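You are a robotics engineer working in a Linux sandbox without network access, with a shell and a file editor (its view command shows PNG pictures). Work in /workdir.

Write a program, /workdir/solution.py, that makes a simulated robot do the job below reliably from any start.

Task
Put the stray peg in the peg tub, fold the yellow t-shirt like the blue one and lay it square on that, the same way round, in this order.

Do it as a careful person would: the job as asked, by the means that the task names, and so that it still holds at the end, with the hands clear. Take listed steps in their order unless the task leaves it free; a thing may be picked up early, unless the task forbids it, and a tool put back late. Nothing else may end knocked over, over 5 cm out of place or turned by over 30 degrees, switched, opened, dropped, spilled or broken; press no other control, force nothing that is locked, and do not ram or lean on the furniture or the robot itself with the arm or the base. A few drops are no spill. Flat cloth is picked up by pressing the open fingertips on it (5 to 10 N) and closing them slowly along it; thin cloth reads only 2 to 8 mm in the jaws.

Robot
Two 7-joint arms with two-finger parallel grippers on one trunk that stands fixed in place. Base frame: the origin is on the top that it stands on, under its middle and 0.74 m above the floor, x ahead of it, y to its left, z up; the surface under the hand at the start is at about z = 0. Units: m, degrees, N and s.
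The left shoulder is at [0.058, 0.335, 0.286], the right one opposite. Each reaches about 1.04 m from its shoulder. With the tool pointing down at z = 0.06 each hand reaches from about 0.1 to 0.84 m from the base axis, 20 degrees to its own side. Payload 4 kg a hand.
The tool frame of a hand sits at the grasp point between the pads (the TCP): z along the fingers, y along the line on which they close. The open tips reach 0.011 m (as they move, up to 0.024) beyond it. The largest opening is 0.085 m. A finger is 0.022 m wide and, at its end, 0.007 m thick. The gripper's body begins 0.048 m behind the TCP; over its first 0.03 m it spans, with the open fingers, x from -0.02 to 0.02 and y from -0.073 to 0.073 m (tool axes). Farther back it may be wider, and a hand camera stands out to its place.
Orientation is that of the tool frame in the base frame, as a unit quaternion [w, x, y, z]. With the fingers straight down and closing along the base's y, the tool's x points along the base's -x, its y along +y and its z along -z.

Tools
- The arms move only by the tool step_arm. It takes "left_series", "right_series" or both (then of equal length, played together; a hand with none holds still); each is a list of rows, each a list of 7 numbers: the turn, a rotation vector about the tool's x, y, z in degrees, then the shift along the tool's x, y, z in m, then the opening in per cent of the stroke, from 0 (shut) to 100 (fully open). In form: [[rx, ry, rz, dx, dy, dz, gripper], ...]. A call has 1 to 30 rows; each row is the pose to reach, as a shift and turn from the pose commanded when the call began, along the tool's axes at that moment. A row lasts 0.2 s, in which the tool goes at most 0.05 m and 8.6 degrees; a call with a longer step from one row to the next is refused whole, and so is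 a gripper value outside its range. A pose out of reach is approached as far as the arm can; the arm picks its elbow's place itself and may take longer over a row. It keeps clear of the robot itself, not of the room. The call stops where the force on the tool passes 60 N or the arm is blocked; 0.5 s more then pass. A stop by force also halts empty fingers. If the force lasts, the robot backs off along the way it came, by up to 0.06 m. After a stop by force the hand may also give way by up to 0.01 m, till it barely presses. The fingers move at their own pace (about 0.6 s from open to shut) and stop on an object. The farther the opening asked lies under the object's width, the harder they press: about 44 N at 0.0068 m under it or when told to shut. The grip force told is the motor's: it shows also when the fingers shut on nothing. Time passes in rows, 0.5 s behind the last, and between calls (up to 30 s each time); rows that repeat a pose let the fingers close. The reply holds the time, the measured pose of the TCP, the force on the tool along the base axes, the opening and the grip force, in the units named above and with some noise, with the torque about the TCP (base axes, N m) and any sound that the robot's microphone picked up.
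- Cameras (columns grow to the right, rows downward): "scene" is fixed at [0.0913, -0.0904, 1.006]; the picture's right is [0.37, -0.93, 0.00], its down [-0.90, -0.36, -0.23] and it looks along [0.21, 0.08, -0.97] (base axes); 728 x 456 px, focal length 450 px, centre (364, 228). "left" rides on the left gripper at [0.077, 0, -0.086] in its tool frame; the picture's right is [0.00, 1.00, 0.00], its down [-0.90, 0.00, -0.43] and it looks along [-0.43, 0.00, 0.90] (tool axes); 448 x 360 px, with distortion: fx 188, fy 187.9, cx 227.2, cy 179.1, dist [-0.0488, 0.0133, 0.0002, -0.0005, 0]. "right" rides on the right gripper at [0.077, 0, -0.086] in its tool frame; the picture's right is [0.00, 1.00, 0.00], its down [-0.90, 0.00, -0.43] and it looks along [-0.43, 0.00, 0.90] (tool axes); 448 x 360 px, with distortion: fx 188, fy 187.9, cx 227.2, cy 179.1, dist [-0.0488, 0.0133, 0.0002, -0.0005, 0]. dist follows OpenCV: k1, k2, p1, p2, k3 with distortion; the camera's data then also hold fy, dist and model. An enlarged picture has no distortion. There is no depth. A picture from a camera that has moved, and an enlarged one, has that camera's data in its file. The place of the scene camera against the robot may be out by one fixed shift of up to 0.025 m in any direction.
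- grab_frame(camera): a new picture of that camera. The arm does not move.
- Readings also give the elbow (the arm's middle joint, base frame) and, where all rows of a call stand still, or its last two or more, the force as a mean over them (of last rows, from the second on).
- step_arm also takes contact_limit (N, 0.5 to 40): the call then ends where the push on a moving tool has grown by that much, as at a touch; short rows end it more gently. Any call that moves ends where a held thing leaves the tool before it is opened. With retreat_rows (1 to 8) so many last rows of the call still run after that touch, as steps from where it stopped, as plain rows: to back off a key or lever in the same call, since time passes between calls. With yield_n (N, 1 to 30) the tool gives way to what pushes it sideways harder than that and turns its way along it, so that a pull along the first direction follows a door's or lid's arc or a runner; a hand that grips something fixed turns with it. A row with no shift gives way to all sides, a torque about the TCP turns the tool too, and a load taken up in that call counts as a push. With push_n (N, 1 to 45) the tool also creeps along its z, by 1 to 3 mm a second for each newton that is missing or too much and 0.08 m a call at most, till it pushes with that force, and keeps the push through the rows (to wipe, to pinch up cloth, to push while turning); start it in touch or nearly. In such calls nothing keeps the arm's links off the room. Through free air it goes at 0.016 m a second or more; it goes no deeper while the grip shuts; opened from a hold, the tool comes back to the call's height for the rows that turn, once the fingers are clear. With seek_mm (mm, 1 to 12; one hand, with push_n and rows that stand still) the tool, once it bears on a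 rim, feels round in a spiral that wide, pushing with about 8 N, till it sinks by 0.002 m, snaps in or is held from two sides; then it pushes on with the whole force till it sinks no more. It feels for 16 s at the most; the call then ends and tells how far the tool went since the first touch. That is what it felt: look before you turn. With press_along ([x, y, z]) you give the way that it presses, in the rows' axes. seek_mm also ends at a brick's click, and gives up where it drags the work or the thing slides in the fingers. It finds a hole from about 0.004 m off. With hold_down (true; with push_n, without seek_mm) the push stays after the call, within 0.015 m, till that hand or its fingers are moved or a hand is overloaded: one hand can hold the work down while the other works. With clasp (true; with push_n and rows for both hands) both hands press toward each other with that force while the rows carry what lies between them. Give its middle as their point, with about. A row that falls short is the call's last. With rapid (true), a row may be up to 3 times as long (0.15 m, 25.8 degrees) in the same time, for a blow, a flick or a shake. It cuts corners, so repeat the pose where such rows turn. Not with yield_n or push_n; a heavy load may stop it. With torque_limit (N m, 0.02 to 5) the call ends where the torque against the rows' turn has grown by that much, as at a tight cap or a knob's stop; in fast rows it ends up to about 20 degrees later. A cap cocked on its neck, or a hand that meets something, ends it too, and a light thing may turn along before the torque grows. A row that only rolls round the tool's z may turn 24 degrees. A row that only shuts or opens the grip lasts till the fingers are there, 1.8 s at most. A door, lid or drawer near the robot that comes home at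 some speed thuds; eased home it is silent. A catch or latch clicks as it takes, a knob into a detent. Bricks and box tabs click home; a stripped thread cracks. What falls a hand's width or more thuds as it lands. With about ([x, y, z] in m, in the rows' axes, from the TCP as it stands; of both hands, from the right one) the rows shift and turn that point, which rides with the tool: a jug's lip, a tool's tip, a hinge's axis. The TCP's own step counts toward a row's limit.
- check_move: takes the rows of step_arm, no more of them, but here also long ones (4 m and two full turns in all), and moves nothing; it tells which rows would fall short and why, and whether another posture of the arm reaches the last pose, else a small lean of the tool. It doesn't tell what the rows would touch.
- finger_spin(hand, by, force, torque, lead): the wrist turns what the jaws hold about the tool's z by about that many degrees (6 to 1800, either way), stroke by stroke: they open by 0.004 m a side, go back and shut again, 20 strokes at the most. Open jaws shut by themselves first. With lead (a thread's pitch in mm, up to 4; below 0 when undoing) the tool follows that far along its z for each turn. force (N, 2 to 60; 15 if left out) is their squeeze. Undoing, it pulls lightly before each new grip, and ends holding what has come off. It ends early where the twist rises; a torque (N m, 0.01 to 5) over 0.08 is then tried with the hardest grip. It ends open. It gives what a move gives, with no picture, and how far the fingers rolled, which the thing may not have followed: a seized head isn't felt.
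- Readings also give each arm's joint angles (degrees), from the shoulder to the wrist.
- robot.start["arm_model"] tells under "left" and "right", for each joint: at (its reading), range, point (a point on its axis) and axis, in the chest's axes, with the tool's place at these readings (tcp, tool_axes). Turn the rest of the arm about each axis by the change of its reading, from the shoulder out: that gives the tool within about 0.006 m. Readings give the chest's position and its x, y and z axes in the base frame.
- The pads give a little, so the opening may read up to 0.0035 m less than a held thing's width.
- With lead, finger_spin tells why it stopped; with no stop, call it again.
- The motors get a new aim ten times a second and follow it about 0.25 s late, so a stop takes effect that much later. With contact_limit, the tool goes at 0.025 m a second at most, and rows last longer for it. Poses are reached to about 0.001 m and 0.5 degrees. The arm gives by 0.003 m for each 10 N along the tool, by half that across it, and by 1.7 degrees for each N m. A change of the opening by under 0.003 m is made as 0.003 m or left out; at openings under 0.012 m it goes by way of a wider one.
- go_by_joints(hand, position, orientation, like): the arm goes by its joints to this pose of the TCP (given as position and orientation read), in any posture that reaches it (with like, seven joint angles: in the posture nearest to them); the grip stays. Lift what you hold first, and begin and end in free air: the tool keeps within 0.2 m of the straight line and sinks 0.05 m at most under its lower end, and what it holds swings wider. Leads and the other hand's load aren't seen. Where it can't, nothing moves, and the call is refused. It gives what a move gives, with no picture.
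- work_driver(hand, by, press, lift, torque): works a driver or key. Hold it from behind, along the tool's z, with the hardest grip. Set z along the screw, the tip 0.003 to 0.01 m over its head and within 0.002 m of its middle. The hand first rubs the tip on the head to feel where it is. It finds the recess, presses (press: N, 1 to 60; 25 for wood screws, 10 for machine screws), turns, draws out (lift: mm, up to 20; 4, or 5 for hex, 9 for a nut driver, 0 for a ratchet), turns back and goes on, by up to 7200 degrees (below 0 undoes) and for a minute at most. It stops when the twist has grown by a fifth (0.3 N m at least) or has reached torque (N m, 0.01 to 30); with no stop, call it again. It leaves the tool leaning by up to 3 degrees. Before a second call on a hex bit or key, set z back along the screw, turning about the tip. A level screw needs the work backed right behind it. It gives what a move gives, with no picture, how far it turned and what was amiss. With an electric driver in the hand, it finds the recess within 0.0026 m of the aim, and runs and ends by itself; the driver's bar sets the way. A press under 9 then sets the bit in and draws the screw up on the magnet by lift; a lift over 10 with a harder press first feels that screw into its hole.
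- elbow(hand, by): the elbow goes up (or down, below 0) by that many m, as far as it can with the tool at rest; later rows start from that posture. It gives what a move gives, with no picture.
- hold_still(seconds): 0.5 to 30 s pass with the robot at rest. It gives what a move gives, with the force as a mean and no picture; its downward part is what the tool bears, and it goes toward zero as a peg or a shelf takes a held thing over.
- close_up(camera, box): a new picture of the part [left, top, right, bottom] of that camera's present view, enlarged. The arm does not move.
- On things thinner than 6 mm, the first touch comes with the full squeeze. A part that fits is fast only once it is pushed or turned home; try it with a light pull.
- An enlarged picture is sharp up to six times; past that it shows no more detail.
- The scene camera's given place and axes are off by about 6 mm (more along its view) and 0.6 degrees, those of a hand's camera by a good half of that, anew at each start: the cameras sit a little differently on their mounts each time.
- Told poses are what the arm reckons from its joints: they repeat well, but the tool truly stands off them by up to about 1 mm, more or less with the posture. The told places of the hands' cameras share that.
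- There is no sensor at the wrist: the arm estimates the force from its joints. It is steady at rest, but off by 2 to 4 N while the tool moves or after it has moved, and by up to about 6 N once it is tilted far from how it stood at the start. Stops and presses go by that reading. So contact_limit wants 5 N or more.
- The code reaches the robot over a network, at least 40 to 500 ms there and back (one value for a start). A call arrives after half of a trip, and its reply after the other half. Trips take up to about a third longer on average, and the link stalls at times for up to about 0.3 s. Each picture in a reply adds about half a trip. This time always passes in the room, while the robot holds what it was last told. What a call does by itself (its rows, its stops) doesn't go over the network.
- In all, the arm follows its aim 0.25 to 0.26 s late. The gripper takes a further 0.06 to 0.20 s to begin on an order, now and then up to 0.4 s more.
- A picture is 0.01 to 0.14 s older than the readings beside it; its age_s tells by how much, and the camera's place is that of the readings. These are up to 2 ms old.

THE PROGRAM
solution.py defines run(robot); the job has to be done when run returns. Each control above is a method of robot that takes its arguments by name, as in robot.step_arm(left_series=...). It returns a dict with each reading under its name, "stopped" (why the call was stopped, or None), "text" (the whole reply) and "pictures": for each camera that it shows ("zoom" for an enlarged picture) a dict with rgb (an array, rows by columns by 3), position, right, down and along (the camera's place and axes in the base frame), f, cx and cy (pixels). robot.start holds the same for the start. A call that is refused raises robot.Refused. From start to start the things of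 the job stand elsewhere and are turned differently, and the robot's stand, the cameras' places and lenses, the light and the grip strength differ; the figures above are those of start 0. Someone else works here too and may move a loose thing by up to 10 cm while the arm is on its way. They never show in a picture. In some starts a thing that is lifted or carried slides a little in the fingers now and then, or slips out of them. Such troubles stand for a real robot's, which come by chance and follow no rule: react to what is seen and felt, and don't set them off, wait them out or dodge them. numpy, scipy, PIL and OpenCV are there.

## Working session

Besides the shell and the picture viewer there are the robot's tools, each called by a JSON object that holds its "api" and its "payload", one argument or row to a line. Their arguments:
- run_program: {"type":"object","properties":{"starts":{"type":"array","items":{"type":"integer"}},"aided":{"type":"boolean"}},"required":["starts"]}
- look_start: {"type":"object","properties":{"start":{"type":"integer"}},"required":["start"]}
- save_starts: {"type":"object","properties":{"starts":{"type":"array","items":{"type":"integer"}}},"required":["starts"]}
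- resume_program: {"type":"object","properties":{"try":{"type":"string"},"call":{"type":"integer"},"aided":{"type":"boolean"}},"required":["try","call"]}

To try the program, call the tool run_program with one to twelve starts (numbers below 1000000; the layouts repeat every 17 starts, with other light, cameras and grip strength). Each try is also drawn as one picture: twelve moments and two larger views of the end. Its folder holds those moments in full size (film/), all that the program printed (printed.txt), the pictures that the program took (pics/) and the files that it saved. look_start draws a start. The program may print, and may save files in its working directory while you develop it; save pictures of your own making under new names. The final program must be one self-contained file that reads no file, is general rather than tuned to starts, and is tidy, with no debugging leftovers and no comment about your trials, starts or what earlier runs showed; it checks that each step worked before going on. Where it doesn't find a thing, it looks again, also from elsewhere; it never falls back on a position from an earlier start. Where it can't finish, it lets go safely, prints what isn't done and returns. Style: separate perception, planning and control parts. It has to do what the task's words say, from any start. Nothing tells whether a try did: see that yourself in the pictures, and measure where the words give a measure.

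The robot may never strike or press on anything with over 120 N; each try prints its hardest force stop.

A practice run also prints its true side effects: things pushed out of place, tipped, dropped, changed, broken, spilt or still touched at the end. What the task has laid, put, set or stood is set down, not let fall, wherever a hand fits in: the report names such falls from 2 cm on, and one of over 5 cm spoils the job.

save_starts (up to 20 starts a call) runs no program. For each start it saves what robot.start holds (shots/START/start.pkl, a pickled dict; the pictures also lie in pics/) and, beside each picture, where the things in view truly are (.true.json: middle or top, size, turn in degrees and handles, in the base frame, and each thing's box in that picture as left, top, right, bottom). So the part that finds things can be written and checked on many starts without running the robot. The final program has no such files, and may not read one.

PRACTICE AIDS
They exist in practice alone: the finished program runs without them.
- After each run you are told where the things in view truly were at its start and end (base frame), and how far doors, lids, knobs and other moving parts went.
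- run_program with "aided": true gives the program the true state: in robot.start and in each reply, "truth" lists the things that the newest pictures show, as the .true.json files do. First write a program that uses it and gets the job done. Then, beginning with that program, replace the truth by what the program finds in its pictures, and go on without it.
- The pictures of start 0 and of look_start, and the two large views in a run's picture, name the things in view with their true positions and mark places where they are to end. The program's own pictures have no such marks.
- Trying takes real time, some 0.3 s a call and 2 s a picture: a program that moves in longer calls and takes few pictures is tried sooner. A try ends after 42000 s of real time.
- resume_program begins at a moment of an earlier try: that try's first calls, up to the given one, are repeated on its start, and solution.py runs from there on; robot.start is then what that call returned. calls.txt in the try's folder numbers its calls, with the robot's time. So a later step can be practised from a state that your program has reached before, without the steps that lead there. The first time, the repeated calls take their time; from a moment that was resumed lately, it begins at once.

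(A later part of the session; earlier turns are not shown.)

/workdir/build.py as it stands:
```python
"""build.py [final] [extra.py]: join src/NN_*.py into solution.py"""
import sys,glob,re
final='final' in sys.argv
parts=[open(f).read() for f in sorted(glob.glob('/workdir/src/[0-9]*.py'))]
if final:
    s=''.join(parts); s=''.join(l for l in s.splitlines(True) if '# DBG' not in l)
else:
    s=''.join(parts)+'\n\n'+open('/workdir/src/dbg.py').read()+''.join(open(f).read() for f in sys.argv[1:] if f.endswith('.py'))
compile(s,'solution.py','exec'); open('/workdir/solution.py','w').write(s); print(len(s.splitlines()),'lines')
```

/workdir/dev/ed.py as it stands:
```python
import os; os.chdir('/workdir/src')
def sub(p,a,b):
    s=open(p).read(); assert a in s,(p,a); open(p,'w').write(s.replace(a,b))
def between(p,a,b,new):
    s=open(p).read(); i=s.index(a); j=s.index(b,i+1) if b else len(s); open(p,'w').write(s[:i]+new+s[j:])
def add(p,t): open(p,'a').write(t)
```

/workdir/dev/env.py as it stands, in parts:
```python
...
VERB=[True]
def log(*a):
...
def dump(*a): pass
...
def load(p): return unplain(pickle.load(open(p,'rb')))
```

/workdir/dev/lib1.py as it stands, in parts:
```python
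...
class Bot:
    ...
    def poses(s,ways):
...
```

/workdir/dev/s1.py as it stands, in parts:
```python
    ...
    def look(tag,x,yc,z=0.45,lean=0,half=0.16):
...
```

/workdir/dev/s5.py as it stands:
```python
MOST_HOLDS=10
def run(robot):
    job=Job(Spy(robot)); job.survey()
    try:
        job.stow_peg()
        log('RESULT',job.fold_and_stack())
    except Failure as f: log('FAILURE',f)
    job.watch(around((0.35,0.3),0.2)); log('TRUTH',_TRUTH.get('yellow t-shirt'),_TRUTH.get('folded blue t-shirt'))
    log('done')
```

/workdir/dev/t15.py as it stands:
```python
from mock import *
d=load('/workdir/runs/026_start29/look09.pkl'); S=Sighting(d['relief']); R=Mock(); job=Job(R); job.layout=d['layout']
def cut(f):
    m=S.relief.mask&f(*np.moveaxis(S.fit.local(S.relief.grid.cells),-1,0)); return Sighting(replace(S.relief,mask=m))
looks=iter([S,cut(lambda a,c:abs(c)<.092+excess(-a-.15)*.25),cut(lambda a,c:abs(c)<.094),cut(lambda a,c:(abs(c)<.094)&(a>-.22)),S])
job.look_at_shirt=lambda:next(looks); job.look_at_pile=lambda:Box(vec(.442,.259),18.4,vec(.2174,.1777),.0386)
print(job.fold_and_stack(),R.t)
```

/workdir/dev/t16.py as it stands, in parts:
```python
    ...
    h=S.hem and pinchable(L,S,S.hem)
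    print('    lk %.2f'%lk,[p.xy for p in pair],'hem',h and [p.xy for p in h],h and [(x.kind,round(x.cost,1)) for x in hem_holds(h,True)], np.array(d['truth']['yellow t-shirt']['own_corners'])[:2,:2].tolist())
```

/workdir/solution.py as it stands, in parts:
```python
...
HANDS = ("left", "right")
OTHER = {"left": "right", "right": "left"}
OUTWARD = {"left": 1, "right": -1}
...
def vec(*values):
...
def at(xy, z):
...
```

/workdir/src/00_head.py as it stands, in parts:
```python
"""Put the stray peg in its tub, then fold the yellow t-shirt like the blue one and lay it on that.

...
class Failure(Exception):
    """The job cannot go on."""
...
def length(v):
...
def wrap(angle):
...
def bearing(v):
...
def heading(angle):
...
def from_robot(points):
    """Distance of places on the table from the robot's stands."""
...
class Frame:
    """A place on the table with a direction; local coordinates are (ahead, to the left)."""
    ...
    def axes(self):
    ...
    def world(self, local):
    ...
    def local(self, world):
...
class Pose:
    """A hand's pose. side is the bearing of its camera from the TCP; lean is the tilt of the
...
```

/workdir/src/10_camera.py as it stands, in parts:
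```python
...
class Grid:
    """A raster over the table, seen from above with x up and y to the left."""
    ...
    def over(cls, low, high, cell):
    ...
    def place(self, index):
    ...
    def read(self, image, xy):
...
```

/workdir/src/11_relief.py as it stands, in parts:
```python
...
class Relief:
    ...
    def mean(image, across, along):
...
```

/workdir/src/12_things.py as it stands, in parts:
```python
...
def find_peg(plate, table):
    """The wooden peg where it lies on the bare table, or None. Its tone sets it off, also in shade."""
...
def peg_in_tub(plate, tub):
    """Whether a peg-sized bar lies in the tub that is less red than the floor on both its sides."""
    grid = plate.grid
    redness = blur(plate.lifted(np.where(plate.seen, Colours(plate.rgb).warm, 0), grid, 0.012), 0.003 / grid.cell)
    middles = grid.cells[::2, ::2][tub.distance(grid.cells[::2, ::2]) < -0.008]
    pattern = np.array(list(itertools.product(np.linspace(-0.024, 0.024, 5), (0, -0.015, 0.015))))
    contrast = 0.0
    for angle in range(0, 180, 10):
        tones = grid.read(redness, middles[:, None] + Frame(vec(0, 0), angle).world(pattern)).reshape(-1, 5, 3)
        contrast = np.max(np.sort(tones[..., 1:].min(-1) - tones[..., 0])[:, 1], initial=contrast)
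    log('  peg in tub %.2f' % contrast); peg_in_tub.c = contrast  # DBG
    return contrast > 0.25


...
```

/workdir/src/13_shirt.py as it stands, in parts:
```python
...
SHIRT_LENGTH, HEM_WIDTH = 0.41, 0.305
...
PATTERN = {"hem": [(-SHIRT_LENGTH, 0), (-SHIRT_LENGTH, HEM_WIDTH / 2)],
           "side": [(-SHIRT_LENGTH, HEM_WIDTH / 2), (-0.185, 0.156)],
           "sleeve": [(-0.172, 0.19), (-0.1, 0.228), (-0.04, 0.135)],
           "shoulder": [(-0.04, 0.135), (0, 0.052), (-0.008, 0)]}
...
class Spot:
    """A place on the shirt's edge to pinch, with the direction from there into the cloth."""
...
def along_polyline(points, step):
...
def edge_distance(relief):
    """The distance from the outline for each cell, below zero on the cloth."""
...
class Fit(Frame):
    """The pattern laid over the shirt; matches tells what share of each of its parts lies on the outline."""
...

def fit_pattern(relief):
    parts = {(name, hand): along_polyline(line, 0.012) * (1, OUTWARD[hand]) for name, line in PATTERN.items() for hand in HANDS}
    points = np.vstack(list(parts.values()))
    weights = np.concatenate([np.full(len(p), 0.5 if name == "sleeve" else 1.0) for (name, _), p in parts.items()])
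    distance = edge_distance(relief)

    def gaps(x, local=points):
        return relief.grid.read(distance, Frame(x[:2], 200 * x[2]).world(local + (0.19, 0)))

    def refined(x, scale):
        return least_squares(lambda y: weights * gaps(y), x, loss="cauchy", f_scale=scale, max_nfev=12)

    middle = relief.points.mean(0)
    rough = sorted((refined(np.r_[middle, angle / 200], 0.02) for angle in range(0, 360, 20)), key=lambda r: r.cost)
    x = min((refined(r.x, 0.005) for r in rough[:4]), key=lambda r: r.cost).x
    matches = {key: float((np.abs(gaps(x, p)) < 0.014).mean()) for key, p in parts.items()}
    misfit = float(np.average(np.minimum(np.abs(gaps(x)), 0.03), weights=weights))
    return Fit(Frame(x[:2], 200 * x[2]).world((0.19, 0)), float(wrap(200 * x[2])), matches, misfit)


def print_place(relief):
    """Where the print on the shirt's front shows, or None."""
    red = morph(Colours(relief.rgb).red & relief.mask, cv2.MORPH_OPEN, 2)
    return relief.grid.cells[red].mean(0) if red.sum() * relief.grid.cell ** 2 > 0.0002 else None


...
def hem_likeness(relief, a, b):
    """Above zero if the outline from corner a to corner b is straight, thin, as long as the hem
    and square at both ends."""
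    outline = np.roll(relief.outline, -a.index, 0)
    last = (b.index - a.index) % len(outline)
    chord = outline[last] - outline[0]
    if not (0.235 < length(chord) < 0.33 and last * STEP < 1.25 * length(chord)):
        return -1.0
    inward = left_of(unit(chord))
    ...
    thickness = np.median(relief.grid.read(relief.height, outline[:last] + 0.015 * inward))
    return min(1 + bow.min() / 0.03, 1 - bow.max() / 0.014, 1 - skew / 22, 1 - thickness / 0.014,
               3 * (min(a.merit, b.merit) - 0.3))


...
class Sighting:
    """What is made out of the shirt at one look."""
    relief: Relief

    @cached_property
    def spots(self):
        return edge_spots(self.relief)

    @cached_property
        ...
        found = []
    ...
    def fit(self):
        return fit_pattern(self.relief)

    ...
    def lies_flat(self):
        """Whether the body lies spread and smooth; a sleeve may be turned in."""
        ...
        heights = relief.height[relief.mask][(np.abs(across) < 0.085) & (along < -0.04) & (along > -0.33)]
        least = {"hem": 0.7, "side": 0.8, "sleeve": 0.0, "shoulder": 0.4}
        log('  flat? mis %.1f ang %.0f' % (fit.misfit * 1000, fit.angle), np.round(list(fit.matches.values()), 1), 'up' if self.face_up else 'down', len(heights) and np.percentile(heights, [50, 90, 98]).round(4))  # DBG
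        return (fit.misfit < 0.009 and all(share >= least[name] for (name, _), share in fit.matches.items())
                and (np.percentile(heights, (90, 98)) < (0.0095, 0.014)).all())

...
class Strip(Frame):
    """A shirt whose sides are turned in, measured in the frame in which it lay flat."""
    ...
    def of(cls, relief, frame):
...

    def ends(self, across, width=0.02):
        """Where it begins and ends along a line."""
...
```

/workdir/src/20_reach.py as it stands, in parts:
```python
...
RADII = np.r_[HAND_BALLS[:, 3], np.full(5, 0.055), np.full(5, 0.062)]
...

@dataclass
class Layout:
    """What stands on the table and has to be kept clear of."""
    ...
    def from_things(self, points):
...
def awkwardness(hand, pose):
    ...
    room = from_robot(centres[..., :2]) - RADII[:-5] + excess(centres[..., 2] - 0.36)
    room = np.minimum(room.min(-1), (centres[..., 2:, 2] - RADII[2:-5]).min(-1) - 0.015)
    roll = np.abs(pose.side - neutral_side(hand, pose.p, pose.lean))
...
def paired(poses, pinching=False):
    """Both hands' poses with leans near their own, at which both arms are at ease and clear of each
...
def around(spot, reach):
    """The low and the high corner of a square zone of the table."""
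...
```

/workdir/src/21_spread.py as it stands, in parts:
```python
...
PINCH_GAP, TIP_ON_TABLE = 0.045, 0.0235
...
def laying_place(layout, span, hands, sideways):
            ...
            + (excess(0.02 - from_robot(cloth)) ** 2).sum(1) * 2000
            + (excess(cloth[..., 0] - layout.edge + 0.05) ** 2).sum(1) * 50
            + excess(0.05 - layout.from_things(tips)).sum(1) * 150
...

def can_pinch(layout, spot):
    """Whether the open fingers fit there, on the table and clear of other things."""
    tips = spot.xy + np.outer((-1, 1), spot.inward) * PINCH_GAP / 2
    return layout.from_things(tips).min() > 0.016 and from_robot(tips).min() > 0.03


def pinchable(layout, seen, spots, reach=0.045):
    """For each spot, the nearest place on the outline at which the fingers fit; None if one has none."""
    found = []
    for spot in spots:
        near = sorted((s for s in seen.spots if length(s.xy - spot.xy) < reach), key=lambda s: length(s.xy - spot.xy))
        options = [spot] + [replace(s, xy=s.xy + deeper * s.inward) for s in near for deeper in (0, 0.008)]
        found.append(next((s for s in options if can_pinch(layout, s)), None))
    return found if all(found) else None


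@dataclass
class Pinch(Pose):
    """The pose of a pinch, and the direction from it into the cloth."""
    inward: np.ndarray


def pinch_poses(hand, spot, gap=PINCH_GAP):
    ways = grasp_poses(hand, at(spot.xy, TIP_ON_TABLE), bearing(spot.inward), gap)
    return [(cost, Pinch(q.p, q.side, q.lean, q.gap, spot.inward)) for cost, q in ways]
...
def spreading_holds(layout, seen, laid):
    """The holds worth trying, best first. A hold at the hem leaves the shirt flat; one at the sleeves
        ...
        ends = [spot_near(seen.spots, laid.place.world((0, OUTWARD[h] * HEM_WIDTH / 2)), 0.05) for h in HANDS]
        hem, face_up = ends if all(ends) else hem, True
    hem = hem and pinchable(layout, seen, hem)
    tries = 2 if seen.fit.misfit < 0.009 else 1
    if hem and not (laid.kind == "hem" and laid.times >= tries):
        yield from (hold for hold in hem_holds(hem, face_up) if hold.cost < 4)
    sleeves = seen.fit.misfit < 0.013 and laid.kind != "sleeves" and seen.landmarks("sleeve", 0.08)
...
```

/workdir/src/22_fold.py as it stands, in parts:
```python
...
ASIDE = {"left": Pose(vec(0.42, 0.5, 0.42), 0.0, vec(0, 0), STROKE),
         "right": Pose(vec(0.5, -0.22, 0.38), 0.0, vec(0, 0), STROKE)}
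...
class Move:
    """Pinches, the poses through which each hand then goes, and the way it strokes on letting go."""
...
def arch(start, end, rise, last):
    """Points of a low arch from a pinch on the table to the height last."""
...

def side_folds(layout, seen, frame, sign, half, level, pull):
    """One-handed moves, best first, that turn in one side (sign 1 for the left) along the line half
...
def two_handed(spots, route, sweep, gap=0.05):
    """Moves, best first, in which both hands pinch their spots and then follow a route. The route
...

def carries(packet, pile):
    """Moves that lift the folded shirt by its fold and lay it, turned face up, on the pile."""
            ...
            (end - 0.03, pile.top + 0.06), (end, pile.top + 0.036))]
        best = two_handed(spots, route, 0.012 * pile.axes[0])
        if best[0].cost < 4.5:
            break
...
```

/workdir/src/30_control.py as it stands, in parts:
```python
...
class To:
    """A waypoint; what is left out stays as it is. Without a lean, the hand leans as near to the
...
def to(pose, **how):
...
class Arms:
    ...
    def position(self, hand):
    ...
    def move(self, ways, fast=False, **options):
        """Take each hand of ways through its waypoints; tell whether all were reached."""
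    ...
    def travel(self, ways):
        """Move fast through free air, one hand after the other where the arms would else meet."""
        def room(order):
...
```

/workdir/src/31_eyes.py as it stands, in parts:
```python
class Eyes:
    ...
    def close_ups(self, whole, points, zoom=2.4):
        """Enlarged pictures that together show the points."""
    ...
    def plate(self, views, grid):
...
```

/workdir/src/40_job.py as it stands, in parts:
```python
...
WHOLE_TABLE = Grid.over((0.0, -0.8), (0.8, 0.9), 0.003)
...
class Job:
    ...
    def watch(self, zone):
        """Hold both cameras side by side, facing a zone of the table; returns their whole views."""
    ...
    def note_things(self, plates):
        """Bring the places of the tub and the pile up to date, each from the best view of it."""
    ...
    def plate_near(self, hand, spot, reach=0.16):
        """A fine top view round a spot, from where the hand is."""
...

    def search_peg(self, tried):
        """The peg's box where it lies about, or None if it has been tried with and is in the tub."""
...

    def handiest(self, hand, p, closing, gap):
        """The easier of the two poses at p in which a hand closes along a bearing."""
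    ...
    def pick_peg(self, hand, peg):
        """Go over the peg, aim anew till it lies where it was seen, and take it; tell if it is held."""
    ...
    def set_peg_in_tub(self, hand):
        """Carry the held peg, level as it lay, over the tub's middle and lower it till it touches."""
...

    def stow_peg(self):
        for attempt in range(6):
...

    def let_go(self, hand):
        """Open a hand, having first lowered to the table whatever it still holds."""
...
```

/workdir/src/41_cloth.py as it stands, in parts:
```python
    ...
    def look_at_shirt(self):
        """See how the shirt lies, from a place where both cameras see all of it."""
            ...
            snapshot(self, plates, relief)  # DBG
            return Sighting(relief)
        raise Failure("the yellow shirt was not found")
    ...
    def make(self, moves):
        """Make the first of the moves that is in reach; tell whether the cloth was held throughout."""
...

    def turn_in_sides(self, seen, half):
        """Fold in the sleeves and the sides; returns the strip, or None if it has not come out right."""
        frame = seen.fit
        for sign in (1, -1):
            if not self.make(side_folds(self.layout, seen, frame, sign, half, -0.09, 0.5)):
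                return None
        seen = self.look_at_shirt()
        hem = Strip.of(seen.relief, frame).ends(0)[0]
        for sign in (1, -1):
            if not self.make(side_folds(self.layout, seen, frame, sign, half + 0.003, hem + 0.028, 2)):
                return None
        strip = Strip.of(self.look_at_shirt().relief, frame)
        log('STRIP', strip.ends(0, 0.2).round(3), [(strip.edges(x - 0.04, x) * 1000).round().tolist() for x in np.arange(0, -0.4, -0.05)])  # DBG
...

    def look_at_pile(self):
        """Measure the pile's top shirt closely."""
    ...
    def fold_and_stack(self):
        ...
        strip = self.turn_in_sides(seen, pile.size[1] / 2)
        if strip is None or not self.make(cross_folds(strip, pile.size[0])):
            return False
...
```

```bash
cd /workdir/dev; cat > /tmp/p.py <<'E'
from ed import *
# ---- peg
sub('12_things.py',"; peg_in_tub.c = contrast","")
sub('12_things.py','return contrast > 0.25','return contrast > 0.4')
between('40_job.py','    def search_peg','    def handiest','''    def search_peg(self):
        """The peg's box where it lies about, or None."""
        fine = Grid.over((0.0, -0.6), (0.7, 0.7), 0.0015)
        for spot in ((0.25, 0.0), (0.45, 0.0), (0.25, 0.3)):
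            views = self.watch(around(spot, 0.2))
            self.note_things([self.eyes.plate([v], WHOLE_TABLE) for v in views])
            for view in views[::-1]:
                below = np.array([(x, view.position[1] + y, 0) for x in (0.04, 0.66) for y in (-0.35, 0.2)])
                peg = find_peg(self.eyes.plate([view] + self.eyes.close_ups(view, below, 1.6), fine), self.layout.table)
                if peg is not None:
                    return peg
        return None

''')
between('40_job.py','    def stow_peg','    def let_go','''    def peg_is_stowed(self, hand):
        """Look into the tub from close above."""
        tub = self.layout.tub
        if length(self.arms.position(hand)[:2] - tub.origin) > 0.03:
            self.arms.travel({hand: [To(p=at(tub.origin, 0.22)), To()], OTHER[hand]: [to(ASIDE[OTHER[hand]])]})
        return peg_in_tub(self.plate_near(hand, tub.origin), tub)

    def stow_peg(self):
        for _ in range(6):
            peg, tub = self.search_peg(), self.layout.tub
            hand = "right" if (peg or tub).origin[1] + tub.origin[1] < 0.3 else "left"
            held = peg is not None and self.pick_peg(hand, peg)
            if held:
                self.set_peg_in_tub(hand)
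            self.let_go(hand)
            if (held or peg is None) and self.peg_is_stowed(hand):
                return
        raise Failure("the peg could not be put in the tub")

''')
# ---- reach
sub('20_reach.py','''    room = np.minimum(room.min(-1), (centres[..., 2:, 2] - RADII[2:-5]).min(-1) - 0.015)''','''    room = np.minimum(room.min(-1) - 0.013, (centres[..., 2:, 2] - RADII[2:-5]).min(-1) - 0.015)''')
# ---- pattern
between('13_shirt.py','def fit_pattern','def print_place','''def fit_pattern(relief, edge):
    """Lay the pattern over the shirt, which may hang over the table's edge and may be drawn out at its hem."""
    parts = {(name, hand): along_polyline(line, 0.012) * (1, OUTWARD[hand])
             for name, line in PATTERN.items() for hand in HANDS}
    points = np.vstack(list(parts.values()))
    part = np.repeat(range(len(parts)), [len(p) for p in parts.values()])
    names = np.array([name for name, _ in parts])[part]
    weights, slack = np.where(names == "sleeve", 0.5, 1.0), np.where(names == "hem", 0.022, 0.0)
    farthest = np.where(points[:, 0] > -0.08, edge, np.inf)
    distance = edge_distance(relief)

    def gaps(x):
        places = Frame(x[:2], 200 * x[2]).world(points + (0.19, 0))
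        gap = relief.grid.read(distance, np.c_[np.minimum(places[:, 0], farthest), places[:, 1]])
        return gap - 0.8 * np.clip(gap, -slack, 0)

    def refined(x, scale):
        return least_squares(lambda y: weights * gaps(y), x, loss="cauchy", f_scale=scale, max_nfev=12)

    middle = relief.points.mean(0)
    rough = sorted((refined(np.r_[middle, angle / 200], 0.02) for angle in range(0, 360, 20)), key=lambda r: r.cost)
    x = min((refined(r.x, 0.005) for r in rough[:4]), key=lambda r: r.cost).x
    matches = {key: float((np.abs(gaps(x)[part == k]) < 0.014).mean()) for k, key in enumerate(parts)}
    misfit = float(np.average(np.minimum(np.abs(gaps(x)), 0.03), weights=weights))
    return Fit(Frame(x[:2], 200 * x[2]).world((0.19, 0)), float(wrap(200 * x[2])), matches, misfit)


''')
sub('13_shirt.py','''    """What is made out of the shirt at one look."""
    relief: Relief
''','''    """What is made out of the shirt at one look; edge is how far ahead the table ends."""
    relief: Relief
    edge: float
''')
sub('13_shirt.py','fit_pattern(self.relief)','fit_pattern(self.relief, self.edge)')
sub('41_cloth.py','Sighting(relief)','Sighting(relief, self.layout.edge)')
sub('13_shirt.py','1 - bow.max() / 0.014, 1 - skew / 22','1 - bow.max() / 0.017, 1 - skew / 26')
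sub('13_shirt.py','least = {"hem": 0.7,','least = {"hem": 0.5,')
sub('13_shirt.py','''    @cached_property
    def hem(self):''','''    def farthest(self, direction):
        return max(self.spots, key=lambda spot: spot.xy @ direction)

    @cached_property
    def hem(self):''')
# ---- spreading
sub('21_spread.py','''        hem, face_up = ends if all(ends) else hem, True
''','''        hem, face_up = ends if all(ends) else hem, True
    elif laid.kind == "sleeves":
        ends = [seen.farthest(heading(laid.place.angle - 35 * OUTWARD[h])) for h in HANDS]
        hem = ends if abs(length(ends[0].xy - ends[1].xy) - HEM_WIDTH) < 0.05 else hem
''')
between('21_spread.py','def can_pinch','@dataclass\nclass Pinch(','''def can_pinch(layout, spot):
    """Whether the open fingers fit there, on the table and clear of other things."""
    fingers = spot.xy + np.outer((-1, 0, 1), spot.inward) * (PINCH_GAP / 2 + 0.018)
    return layout.from_things(fingers).min() > 0.014 and from_robot(fingers).min() > 0.014


def turned(spot, angle, deeper=0.0):
    """The spot with the fingers closing along another line, and moved into the cloth."""
    return replace(spot, xy=spot.xy + deeper * spot.inward, inward=heading(bearing(spot.inward) + angle))


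def pinchable(layout, seen, spots, reach=0.045):
    """For each spot, the nearest pinch on the outline for which there is room; None if one has none."""
    found = []
    for spot in spots:
        options = [(length(s.xy - spot.xy) + deeper + abs(angle) / 6000, s, angle, deeper)
                   for s in [spot] + seen.spots[::2] if length(s.xy - spot.xy) < reach
                   for angle, deeper in ((0, 0), (0, 0.008), (45, 0.004), (-45, 0.004), (80, 0.01), (-80, 0.01))]
        options = (turned(*option[1:]) for option in sorted(options, key=lambda option: option[0]))
        found.append(next((s for s in options if can_pinch(layout, s)), None))
    return found if all(found) else None


''')
sub('21_spread.py','layout.edge + 0.05) ** 2','layout.edge + 0.03) ** 2')
# ---- folds
between('22_fold.py','def side_folds','def carries','''def two_handed(layout, spots, turns, route, sweep):
    """Moves in which both hands pinch their spots, closing along lines turned by one of the turns, and
    then follow a route. That gives for each waypoint their places, their turn, and the lean they prefer."""
    ways = {h: sorted(((cost + abs(angle) / 100, q) for angle in turns if can_pinch(layout, turned(spot, angle))
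                       for cost, q in pinch_poses(h, turned(spot, angle))), key=lambda way: way[0])[:4]
            for h, spot in spots.items()}
    moves = []
    for pair in itertools.product(*(ways[h] for h in HANDS)):
        pinches = {h: q for h, (_, q) in zip(HANDS, pair)}
        planned = [paired({h: Pose(places[h], q.side + turn, lean, 0) for h, q in pinches.items()})
                   for places, turn, lean in route]
        for hand, q in pinches.items():
            needed = np.mean([poses[hand].lean @ heading(poses[hand].side) for poses, _ in planned[len(route) // 2:]])
            pinches[hand] = replace(q, lean=np.clip(0.7 * needed, -28, 28) * heading(q.side))
        pinches, cost = paired(pinches, pinching=True)
        cost += max(c for _, c in planned) + np.mean([c for _, c in planned]) + sum(way[0] for way in pair) / 2
        moves.append(Move(pinches, [poses for poses, _ in planned], sweep, cost))
    return moves


def easiest(moves):
    return sorted((move for move in moves if move.cost < 9), key=lambda move: move.cost)


def side_folds(layout, seen, frame, sign, half):
    """Moves that take one side (sign 1 for the left) by its sleeve and its hem and lay it on the back.
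    The fold is to lie half from the middle at the chest, and a little nearer at the hem."""
    inward = -sign * frame.axes[1]
    sleeve = max((s for s in seen.spots if s.xy[0] < layout.edge - 0.02),
                 key=lambda s: sign * frame.local(s.xy)[1] - 0.5 * abs(frame.local(s.xy)[0] + 0.09))
    hem = seen.farthest(heading(frame.angle + 130 * sign))
    spots = pinchable(layout, seen, [turned(s, 0, 0.004) for s in (sleeve, hem)], 0.07)
    if spots is None:
        return []
    outs = [sign * frame.local(s.xy)[1] - half - more for s, more in zip(spots, (0.012, 0.002))]
    arches = [arch(s.xy, s.xy + 2 * out * inward, 0.6 * out, 0.033 + 0.1 * out) for s, out in zip(spots, outs)]
    moves = []
    for hands in itertools.permutations(HANDS):
        route = [(dict(zip(hands, places)), 0, vec(0, 0)) for places in zip(*arches)]
        moves += two_handed(layout, dict(zip(hands, spots)), (0, -40, 40, -75, 75), route, 0.012 * inward)
    return easiest(moves)


def cross_folds(layout, strip, long):
    """Moves that bring the strip's hem up its back, so that it ends as long as asked."""
    hem = np.median([strip.ends(across)[0] for across in (-0.05, 0, 0.05)])
    collar = strip.points[:, 0].max()
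    if strip.world(strip.points)[:, 0].max() > layout.edge - 0.01:
        collar = max(collar, hem + SHIRT_LENGTH + 0.005)
    fold = collar - long - 0.004
    edges, middle = strip.edges(hem + 0.01, hem + 0.05), strip.edges(-0.2, -0.04).mean()
    spots, arches = {}, {}
    for hand, edge in zip(HANDS, edges):
        across = edge - 0.018 * OUTWARD[hand]
        along = strip.ends(across)[0] + 0.011
        spots[hand] = Spot(strip.world((along, across)), heading(strip.angle - 15 * OUTWARD[hand]))
        arches[hand] = arch(spots[hand].xy, strip.world((2 * fold - along, across + middle - edges.mean())), 0.135, 0.055)
    route = [({h: arches[h][k] for h in HANDS}, 0, vec(0, 0)) for k in range(5)]
    return easiest(two_handed(layout, spots, (0, -35, 35, -70, 70), route, 0.01 * strip.axes[0]))


''')
sub('22_fold.py','def carries(packet, pile):','def carries(layout, packet, pile):')
sub('22_fold.py','''        best = two_handed(spots, route, 0.012 * pile.axes[0])
        if best[0].cost < 4.5:''','''        best = easiest(two_handed(layout, spots, (0,), route, 0.012 * pile.axes[0]))
        if best and best[0].cost < 5:''')
sub('13_shirt.py','''    def ends(self, across''','''    def squared(self):
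        """The same, measured in a frame that runs along its own middle line."""
        start, end = self.points[:, 0].min() + 0.02, self.points[:, 0].max() - 0.04
        along = np.linspace(start, end, 12)
        slope = np.polyfit(along, [self.edges(x - 0.005, x + 0.005).mean() for x in along], 1)[0]
        frame = Frame(self.origin, self.angle + np.degrees(0.8 * slope))
        return Strip(frame.origin, frame.angle, frame.local(self.world(self.points)))

    def ends(self, across''')
between('41_cloth.py','    def turn_in_sides','    def look_at_pile','''    def turn_in_sides(self, seen, half):
        """Fold in the sleeves and the sides; returns the strip, or None if it has not come out right."""
        frame = seen.fit
        for sign in (1, -1):
            if not self.make(side_folds(self.layout, seen, frame, sign, half)):
                return None
            seen = self.look_at_shirt()
        strip = Strip.of(seen.relief, frame)
        log('STRIP', strip.ends(0, 0.2).round(3), *['%d/%d' % tuple(strip.edges(x - 0.04, x) * 1000) for x in np.arange(0, -0.4, -0.05)])  # DBG
        return strip

''')
between('41_cloth.py','        if strip is None or not',None,'''        if strip is None or not self.make(cross_folds(self.layout, strip, pile.size[0] + 0.007)):
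            return False
        self.shirt_zone = around(strip.world((-0.11, 0)), 0.15)
        packet = Strip.of(self.look_at_shirt().relief, strip).squared()
        log('PACKET', round(packet.angle - strip.angle, 1), packet.ends(0, 0.2).round(3), *['%d/%d' % tuple(packet.edges(x - 0.04, x) * 1000) for x in np.arange(0, -0.25, -0.05)])  # DBG
        pile = self.look_at_pile()
        if not self.make(carries(self.layout, packet, pile)):
            return False
        self.shirt_zone = around(pile.origin, 0.15)
        final = Strip.of(self.look_at_shirt().relief, pile)
        log('FINAL', final.ends(0, 0.3).round(3), *['%d/%d' % tuple(final.edges(x - 0.04, x) * 1000) for x in np.arange(0.12, -0.12, -0.05)]); dump('pile', pile)  # DBG
        return True
''')
E
PYTHONPATH=. python3 /tmp/p.py; cat > t19.py <<'E'
from env import *
import time
VERB[0]=False
for f in sorted(glob.glob('/workdir/runs/02[67]_*/look*.pkl')):
    d=load(f); L=d['layout']; S=Sighting(d['relief'],L.edge); t=d['truth']['yellow t-shirt']; tag=f.split('start')[1].replace('/look','.')[:-4]
    if S.relief.area<0.098: continue
    T=np.array(t['own_corners']+[t['neck']])[:,:2]
    if S.lies_flat() and not S.face_up:
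        t0=time.time(); print('\n',tag,'FLAT %.1f'%(S.fit.misfit*1000),round(S.fit.angle),end=' ')
        for sg in (1,-1):
            M=side_folds(L,S,S.fit,sg,.09)
            print(len(M),M and (round(float(M[0].cost),1),[(h[0]+'HHSSN'[e.argmin()]+str(round(e.min()*100)),round(q.side),q.lean.round().tolist()) for h,q in M[0].pinches.items() for e in [length(T-q.p[:2])]]),end=' ')
        print('%.0fs'%(time.time()-t0)); continue
    H=next(spreading_holds(L,S,d['laid']))
    print(tag,str(d['laid'].kind)[0],'%.0f'%(S.fit.misfit*1000),'>',H.kind[0],''.join('HHSSN'[e.argmin()]+str(round(e.min()*100)) for q in H.pinches.values() for e in [length(T-q.p[:2])]),end='|')
E
python3 t19.py
```

```text
25.05 c 11 > h H1H2|25.06 s 13 > h H1H1|25.08 c 8 > h H2H1|25.09 s 10 > h H1H3|25.10 c 17 > h H2H1|25.11 h 6 > h H3H1|26.03 c 14 > c H0S1|26.04 c 10 > s S1S1|26.05 s 12 > h H1H0|26.07 h 8 > s S1S1|26.08 s 14 > h H1H1|26.10 h 6 > t H1H4|26.12 h 15 > c H4S1|26.13 c 12 > s S1S2|26.14 s 11 > h H0H1|26.16 h 7 > s S8S0|29.03 c 15 > h S1H6|29.04 h 12 > s S1S1|29.06 c 10 > t H1H1|29.07 s 12 > h H1H2|
 29.09 FLAT 4.1 -20 32 (0.2, [('lS4', -24, [0.0, -0.0]), ('rH2', 27, [12.0, 6.0])]) 32 (0.2, [('lH3', -51, [-1.0, 1.0]), ('rS2', -8, [-6.0, 0.0])]) 9s
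34.05 h 5 > h H0H1|35.04 c 13 > h H2H1|
 35.05 FLAT 3.4 -13 32 (1.4, [('lS2', -27, [1.0, -1.0]), ('rH1', -22, [-24.0, 12.0])]) 32 (0.1, [('lS2', -13, [0.0, -0.0]), ('rH1', 114, [-1.0, 2.0])]) 9s
36.04 c 16 > c S1H6|36.06 c 15 > c H4S1|36.07 c 8 > s S1S1|36.08 s 11 > h H1H2|36.09 c 6 > h H2H1|
 36.10 FLAT 3.4 3 28 (0.5, [('lS1', -17, [0.0, -0.0]), ('rH0', 87, [0.0, 12.0])]) 32 (0.1, [('lH1', -39, [-2.0, 1.0]), ('rS2', 68, [0.0, 0.0])]) 9s
37.06 c 16 > c H11S1|37.10 c 12 > h H1H1|38.03 c 6 > h H2H1|
 38.04 FLAT 3.8 -13 32 (1.6, [('lS2', -36, [0.0, -0.0]), ('rH0', -39, [-18.0, 18.0])]) 32 (0.1, [('lS3', -166, [-0.0, -0.0]), ('rH2', -56, [-1.0, 1.0])]) 9s
39.03 c 17 > h H1H4|39.04 h 15 > c S3H2|39.05 c 7 > h H2H1|39.06 h 11 > s S2S4|39.07 s 12 > h H1H2|39.08 c 13 > s S1S2|39.09 s 13 > h H0H1|
 39.10 FLAT 3.3 75 32 (2.5, [('lS1', -58, [-18.0, 24.0]), ('rH1', 83, [0.0, -12.0])]) 16 (0.1, [('lS1', -90, [-0.0, 0.0]), ('rH1', 163, [-0.0, 0.0])]) 7s
42.04 c 14 > h H1H2|42.05 h 7 > t H2H5|42.06 s 12 > t H1H1|
 42.08 FLAT 6.6 -3 32 (0.0, [('lS4', -29, [0.0, -0.0]), ('rH1', 51, [0.0, 0.0])]) 32 (0.0, [('lH1', -57, [0.0, -0.0]), ('rS1', 20, [0.0, 0.0])]) 8s
42.09 h 7 > s S3S1|44.04 c 17 > c H2S1|44.06 c 13 > h H1H1|44.07 h 8 > h H2H2|
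 44.08 FLAT 6.0 10 32 (0.0, [('lS1', -17, [0.0, -0.0]), ('rH1', 49, [0.0, 0.0])]) 32 (0.0, [('lH2', -31, [0.0, -0.0]), ('rS4', 35, [0.0, 0.0])]) 8s

 44.10 FLAT 5.6 12 32 (0.0, [('lS4', 0, [0.0, -0.0]), ('rH1', 53, [0.0, 0.0])]) 32 (0.0, [('lH1', -33, [0.0, -0.0]), ('rS1', 14, [0.0, 0.0])]) 9s

 45.05 FLAT 6.4 1 32 (0.8, [('lS2', -17, [0.0, -0.0]), ('rH2', -27, [-12.0, 6.0])]) 32 (0.0, [('lS3', -161, [-0.0, -0.0]), ('rH1', 144, [-0.0, 0.0])]) 9s
45.06 s 12 > h H0H1|45.07 c 16 > h H3H1|45.08 h 8 > t H2H2|45.09 s 10 > t H1H1|
```

```bash
cd /workdir/dev; python3 - <<'E'
from env import *
for s,k in ((34,5),(42,9),(44,7),(39,6),(45,5),(42,5),(45,8)):
    d=load(f'/workdir/runs/027_start{s}/look{k:02d}.pkl'); S=Sighting(d['relief'],d['layout'].edge); print(s,k,'edge %.3f'%S.edge,S.relief.points[:,0].max().round(3),S.fit.origin,end=''); S.lies_flat()
E
```

```text
34 5 edge 0.581 0.588 [0.587 0.206]  flat? mis 5.4 ang 19 [1.  1.  1.  1.  0.3 1.  0.2 1. ] down [0.004 0.006 0.012]
42 9 edge 0.632 0.668 [0.666 0.096]  flat? mis 7.0 ang -0 [1.  1.  1.  1.  0.7 1.  0.2 0.2] down [0.005 0.006 0.009]
44 7 edge 0.629 0.602 [0.598 0.134]  flat? mis 7.8 ang 9 [0.8 0.  1.  1.  0.8 0.9 0.7 0.8] down [0.005 0.008 0.013]
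39 6 edge 0.629 0.553 [0.543 0.174]  flat? mis 11.0 ang 16 [0.  0.  1.  0.9 1.  0.5 1.  1. ] down [0.005 0.009 0.013]
45 5 edge 0.530 0.562 [0.591 0.172]  flat? mis 6.4 ang 1 [1.  1.  1.  1.  0.5 0.4 0.6 0.7] down [0.004 0.006 0.009]
42 5 edge 0.632 0.645 [0.674 0.044]  flat? mis 6.8 ang -1 [0.8 1.  1.  0.9 0.7 0.2 0.9 0.8] up [0.005 0.006 0.011]
45 8 edge 0.530 0.557 [0.609 0.124]  flat? mis 8.4 ang -6 [1.  1.  1.  1.  0.2 0.9 0.4 0.6] up [0.005 0.01  0.015]
```

```bash
cd /workdir/dev; cat > /tmp/p.py <<'E'
from ed import *
sub('13_shirt.py','np.where(points[:, 0] > -0.08, edge, np.inf)','np.where(points[:, 0] > -0.08, max(edge, relief.points[:, 0].max() - 0.006), np.inf)')
sub('13_shirt.py','''    matches = {key: float((np.abs(gaps(x)[part == k]) < 0.014).mean()) for k, key in enumerate(parts)}
''','''    matches = {name: float((np.abs(gaps(x)[names == name]) < 0.014).mean()) for name in PATTERN}
''')
between('13_shirt.py','    parts = {(name, hand)','    weights, slack','''    parts = [(name, point * (1, side)) for name, line in PATTERN.items()
             for point in along_polyline(line, 0.012) for side in (1, -1)]
    names, points = (np.array(column) for column in zip(*parts))
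''')
sub('13_shirt.py','least = {"hem": 0.5, "side": 0.8, "sleeve": 0.0, "shoulder": 0.4}','least = {"hem": 0.6, "side": 0.88, "shoulder": 0.45}')
sub('13_shirt.py','all(share >= least[name] for (name, _), share in fit.matches.items())','all(fit.matches[name] >= share for name, share in least.items())')
E
PYTHONPATH=. python3 /tmp/p.py; python3 - <<'E'
from env import *
for s,k in ((34,5),(42,9),(42,8),(44,7),(39,6),(45,5),(42,5),(45,8)):
    d=load(f'/workdir/runs/027_start{s}/look{k:02d}.pkl'); S=Sighting(d['relief'],d['layout'].edge); print(s,k,S.fit.origin,S.lies_flat())
E
sed -i "s/Sighting(d\['relief'\])/Sighting(d['relief'],d['layout'].edge)/; s/Sighting(replace(S.relief,mask=m))/Sighting(replace(S.relief,mask=m),S.edge)/; s/cut(lambda a,c:abs(c)<.092+excess(-a-.15)\*.25)/cut(lambda a,c:c<.092)/" t15.py; python3 t15.py | cut -c1-200; cd ..; sed -i 's/MOST_HOLDS=10/MOST_HOLDS=9/' dev/s5.py; python3 build.py dev/s5.py
```

```text
  flat? mis 5.5 ang 19 [1.  1.  0.7 0.6] down [0.004 0.006 0.011]
34 5 [0.587 0.206] True
  flat? mis 4.0 ang 0 [1.  1.  0.8 1. ] down [0.005 0.006 0.009]
42 9 [0.669 0.097] True
  flat? mis 5.6 ang -3 [0.9 1.  0.9 1. ] down [0.004 0.005 0.007]
42 8 [0.665 0.072] True
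  flat? mis 7.8 ang 9 [0.4 1.  0.9 0.8] down [0.005 0.008 0.013]
44 7 [0.598 0.134] False
  flat? mis 11.0 ang 16 [0.  1.  0.8 1. ] down [0.005 0.009 0.013]
39 6 [0.543 0.174] False
  flat? mis 6.3 ang 2 [1.  1.  0.4 0.7] down [0.004 0.006 0.009]
45 5 [0.59  0.173] True
  flat? mis 6.7 ang -1 [0.9 1.  0.5 0.8] up [0.005 0.006 0.011]
42 5 [0.674 0.043] True
  flat? mis 6.3 ang -4 [1.  0.9 0.6 1. ] up [0.005 0.01  0.015]
45 8 [0.606 0.132] False
  flat? mis 4.1 ang -20 [1.  1.  0.7 1. ] down [0.005 0.006 0.007]
PLAN move {'left': ([0.494, 0.098], -24, [0.0, -0.0]), 'right': ([0.18, 0.177], 27, [12.0, 6.0])} 0 0.25
PLAN move {'left': ([0.091, -0.099], -54, [-0.0, 1.0]), 'right': ([0.356, -0.267], -6, [-6.0, 0.0])} 0 0.21
  in turn [-0.072, -0.094, 0.019]
STRIP [-0.427  0.005] 93/-93 93/-93 93/-93 93/-93 93/-93 93/-93 93/-93 93/-93
PLAN move {'left': ([0.159, 0.112], 55, [6.0, 12.0]), 'right': ([0.104, -0.03], -25, [-18.0, 6.0])} 0 1.34
  in turn [0.01, 0.022, -0.058]
PACKET -0.0 [-0.22   0.005] 93/-93 93/-93 93/-93 93/-93 93/-93
PLAN move {'left': ([0.348, 0.045], 70, [-6.0, -12.0]), 'right': ([0.292, -0.103], 70, [0.0, -6.0])} 0 1.34
FINAL [-0.409 -0.022] 0/0 0/0 -151/-330 -132/-399 -103/-420
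True 40.9
1878 lines
```

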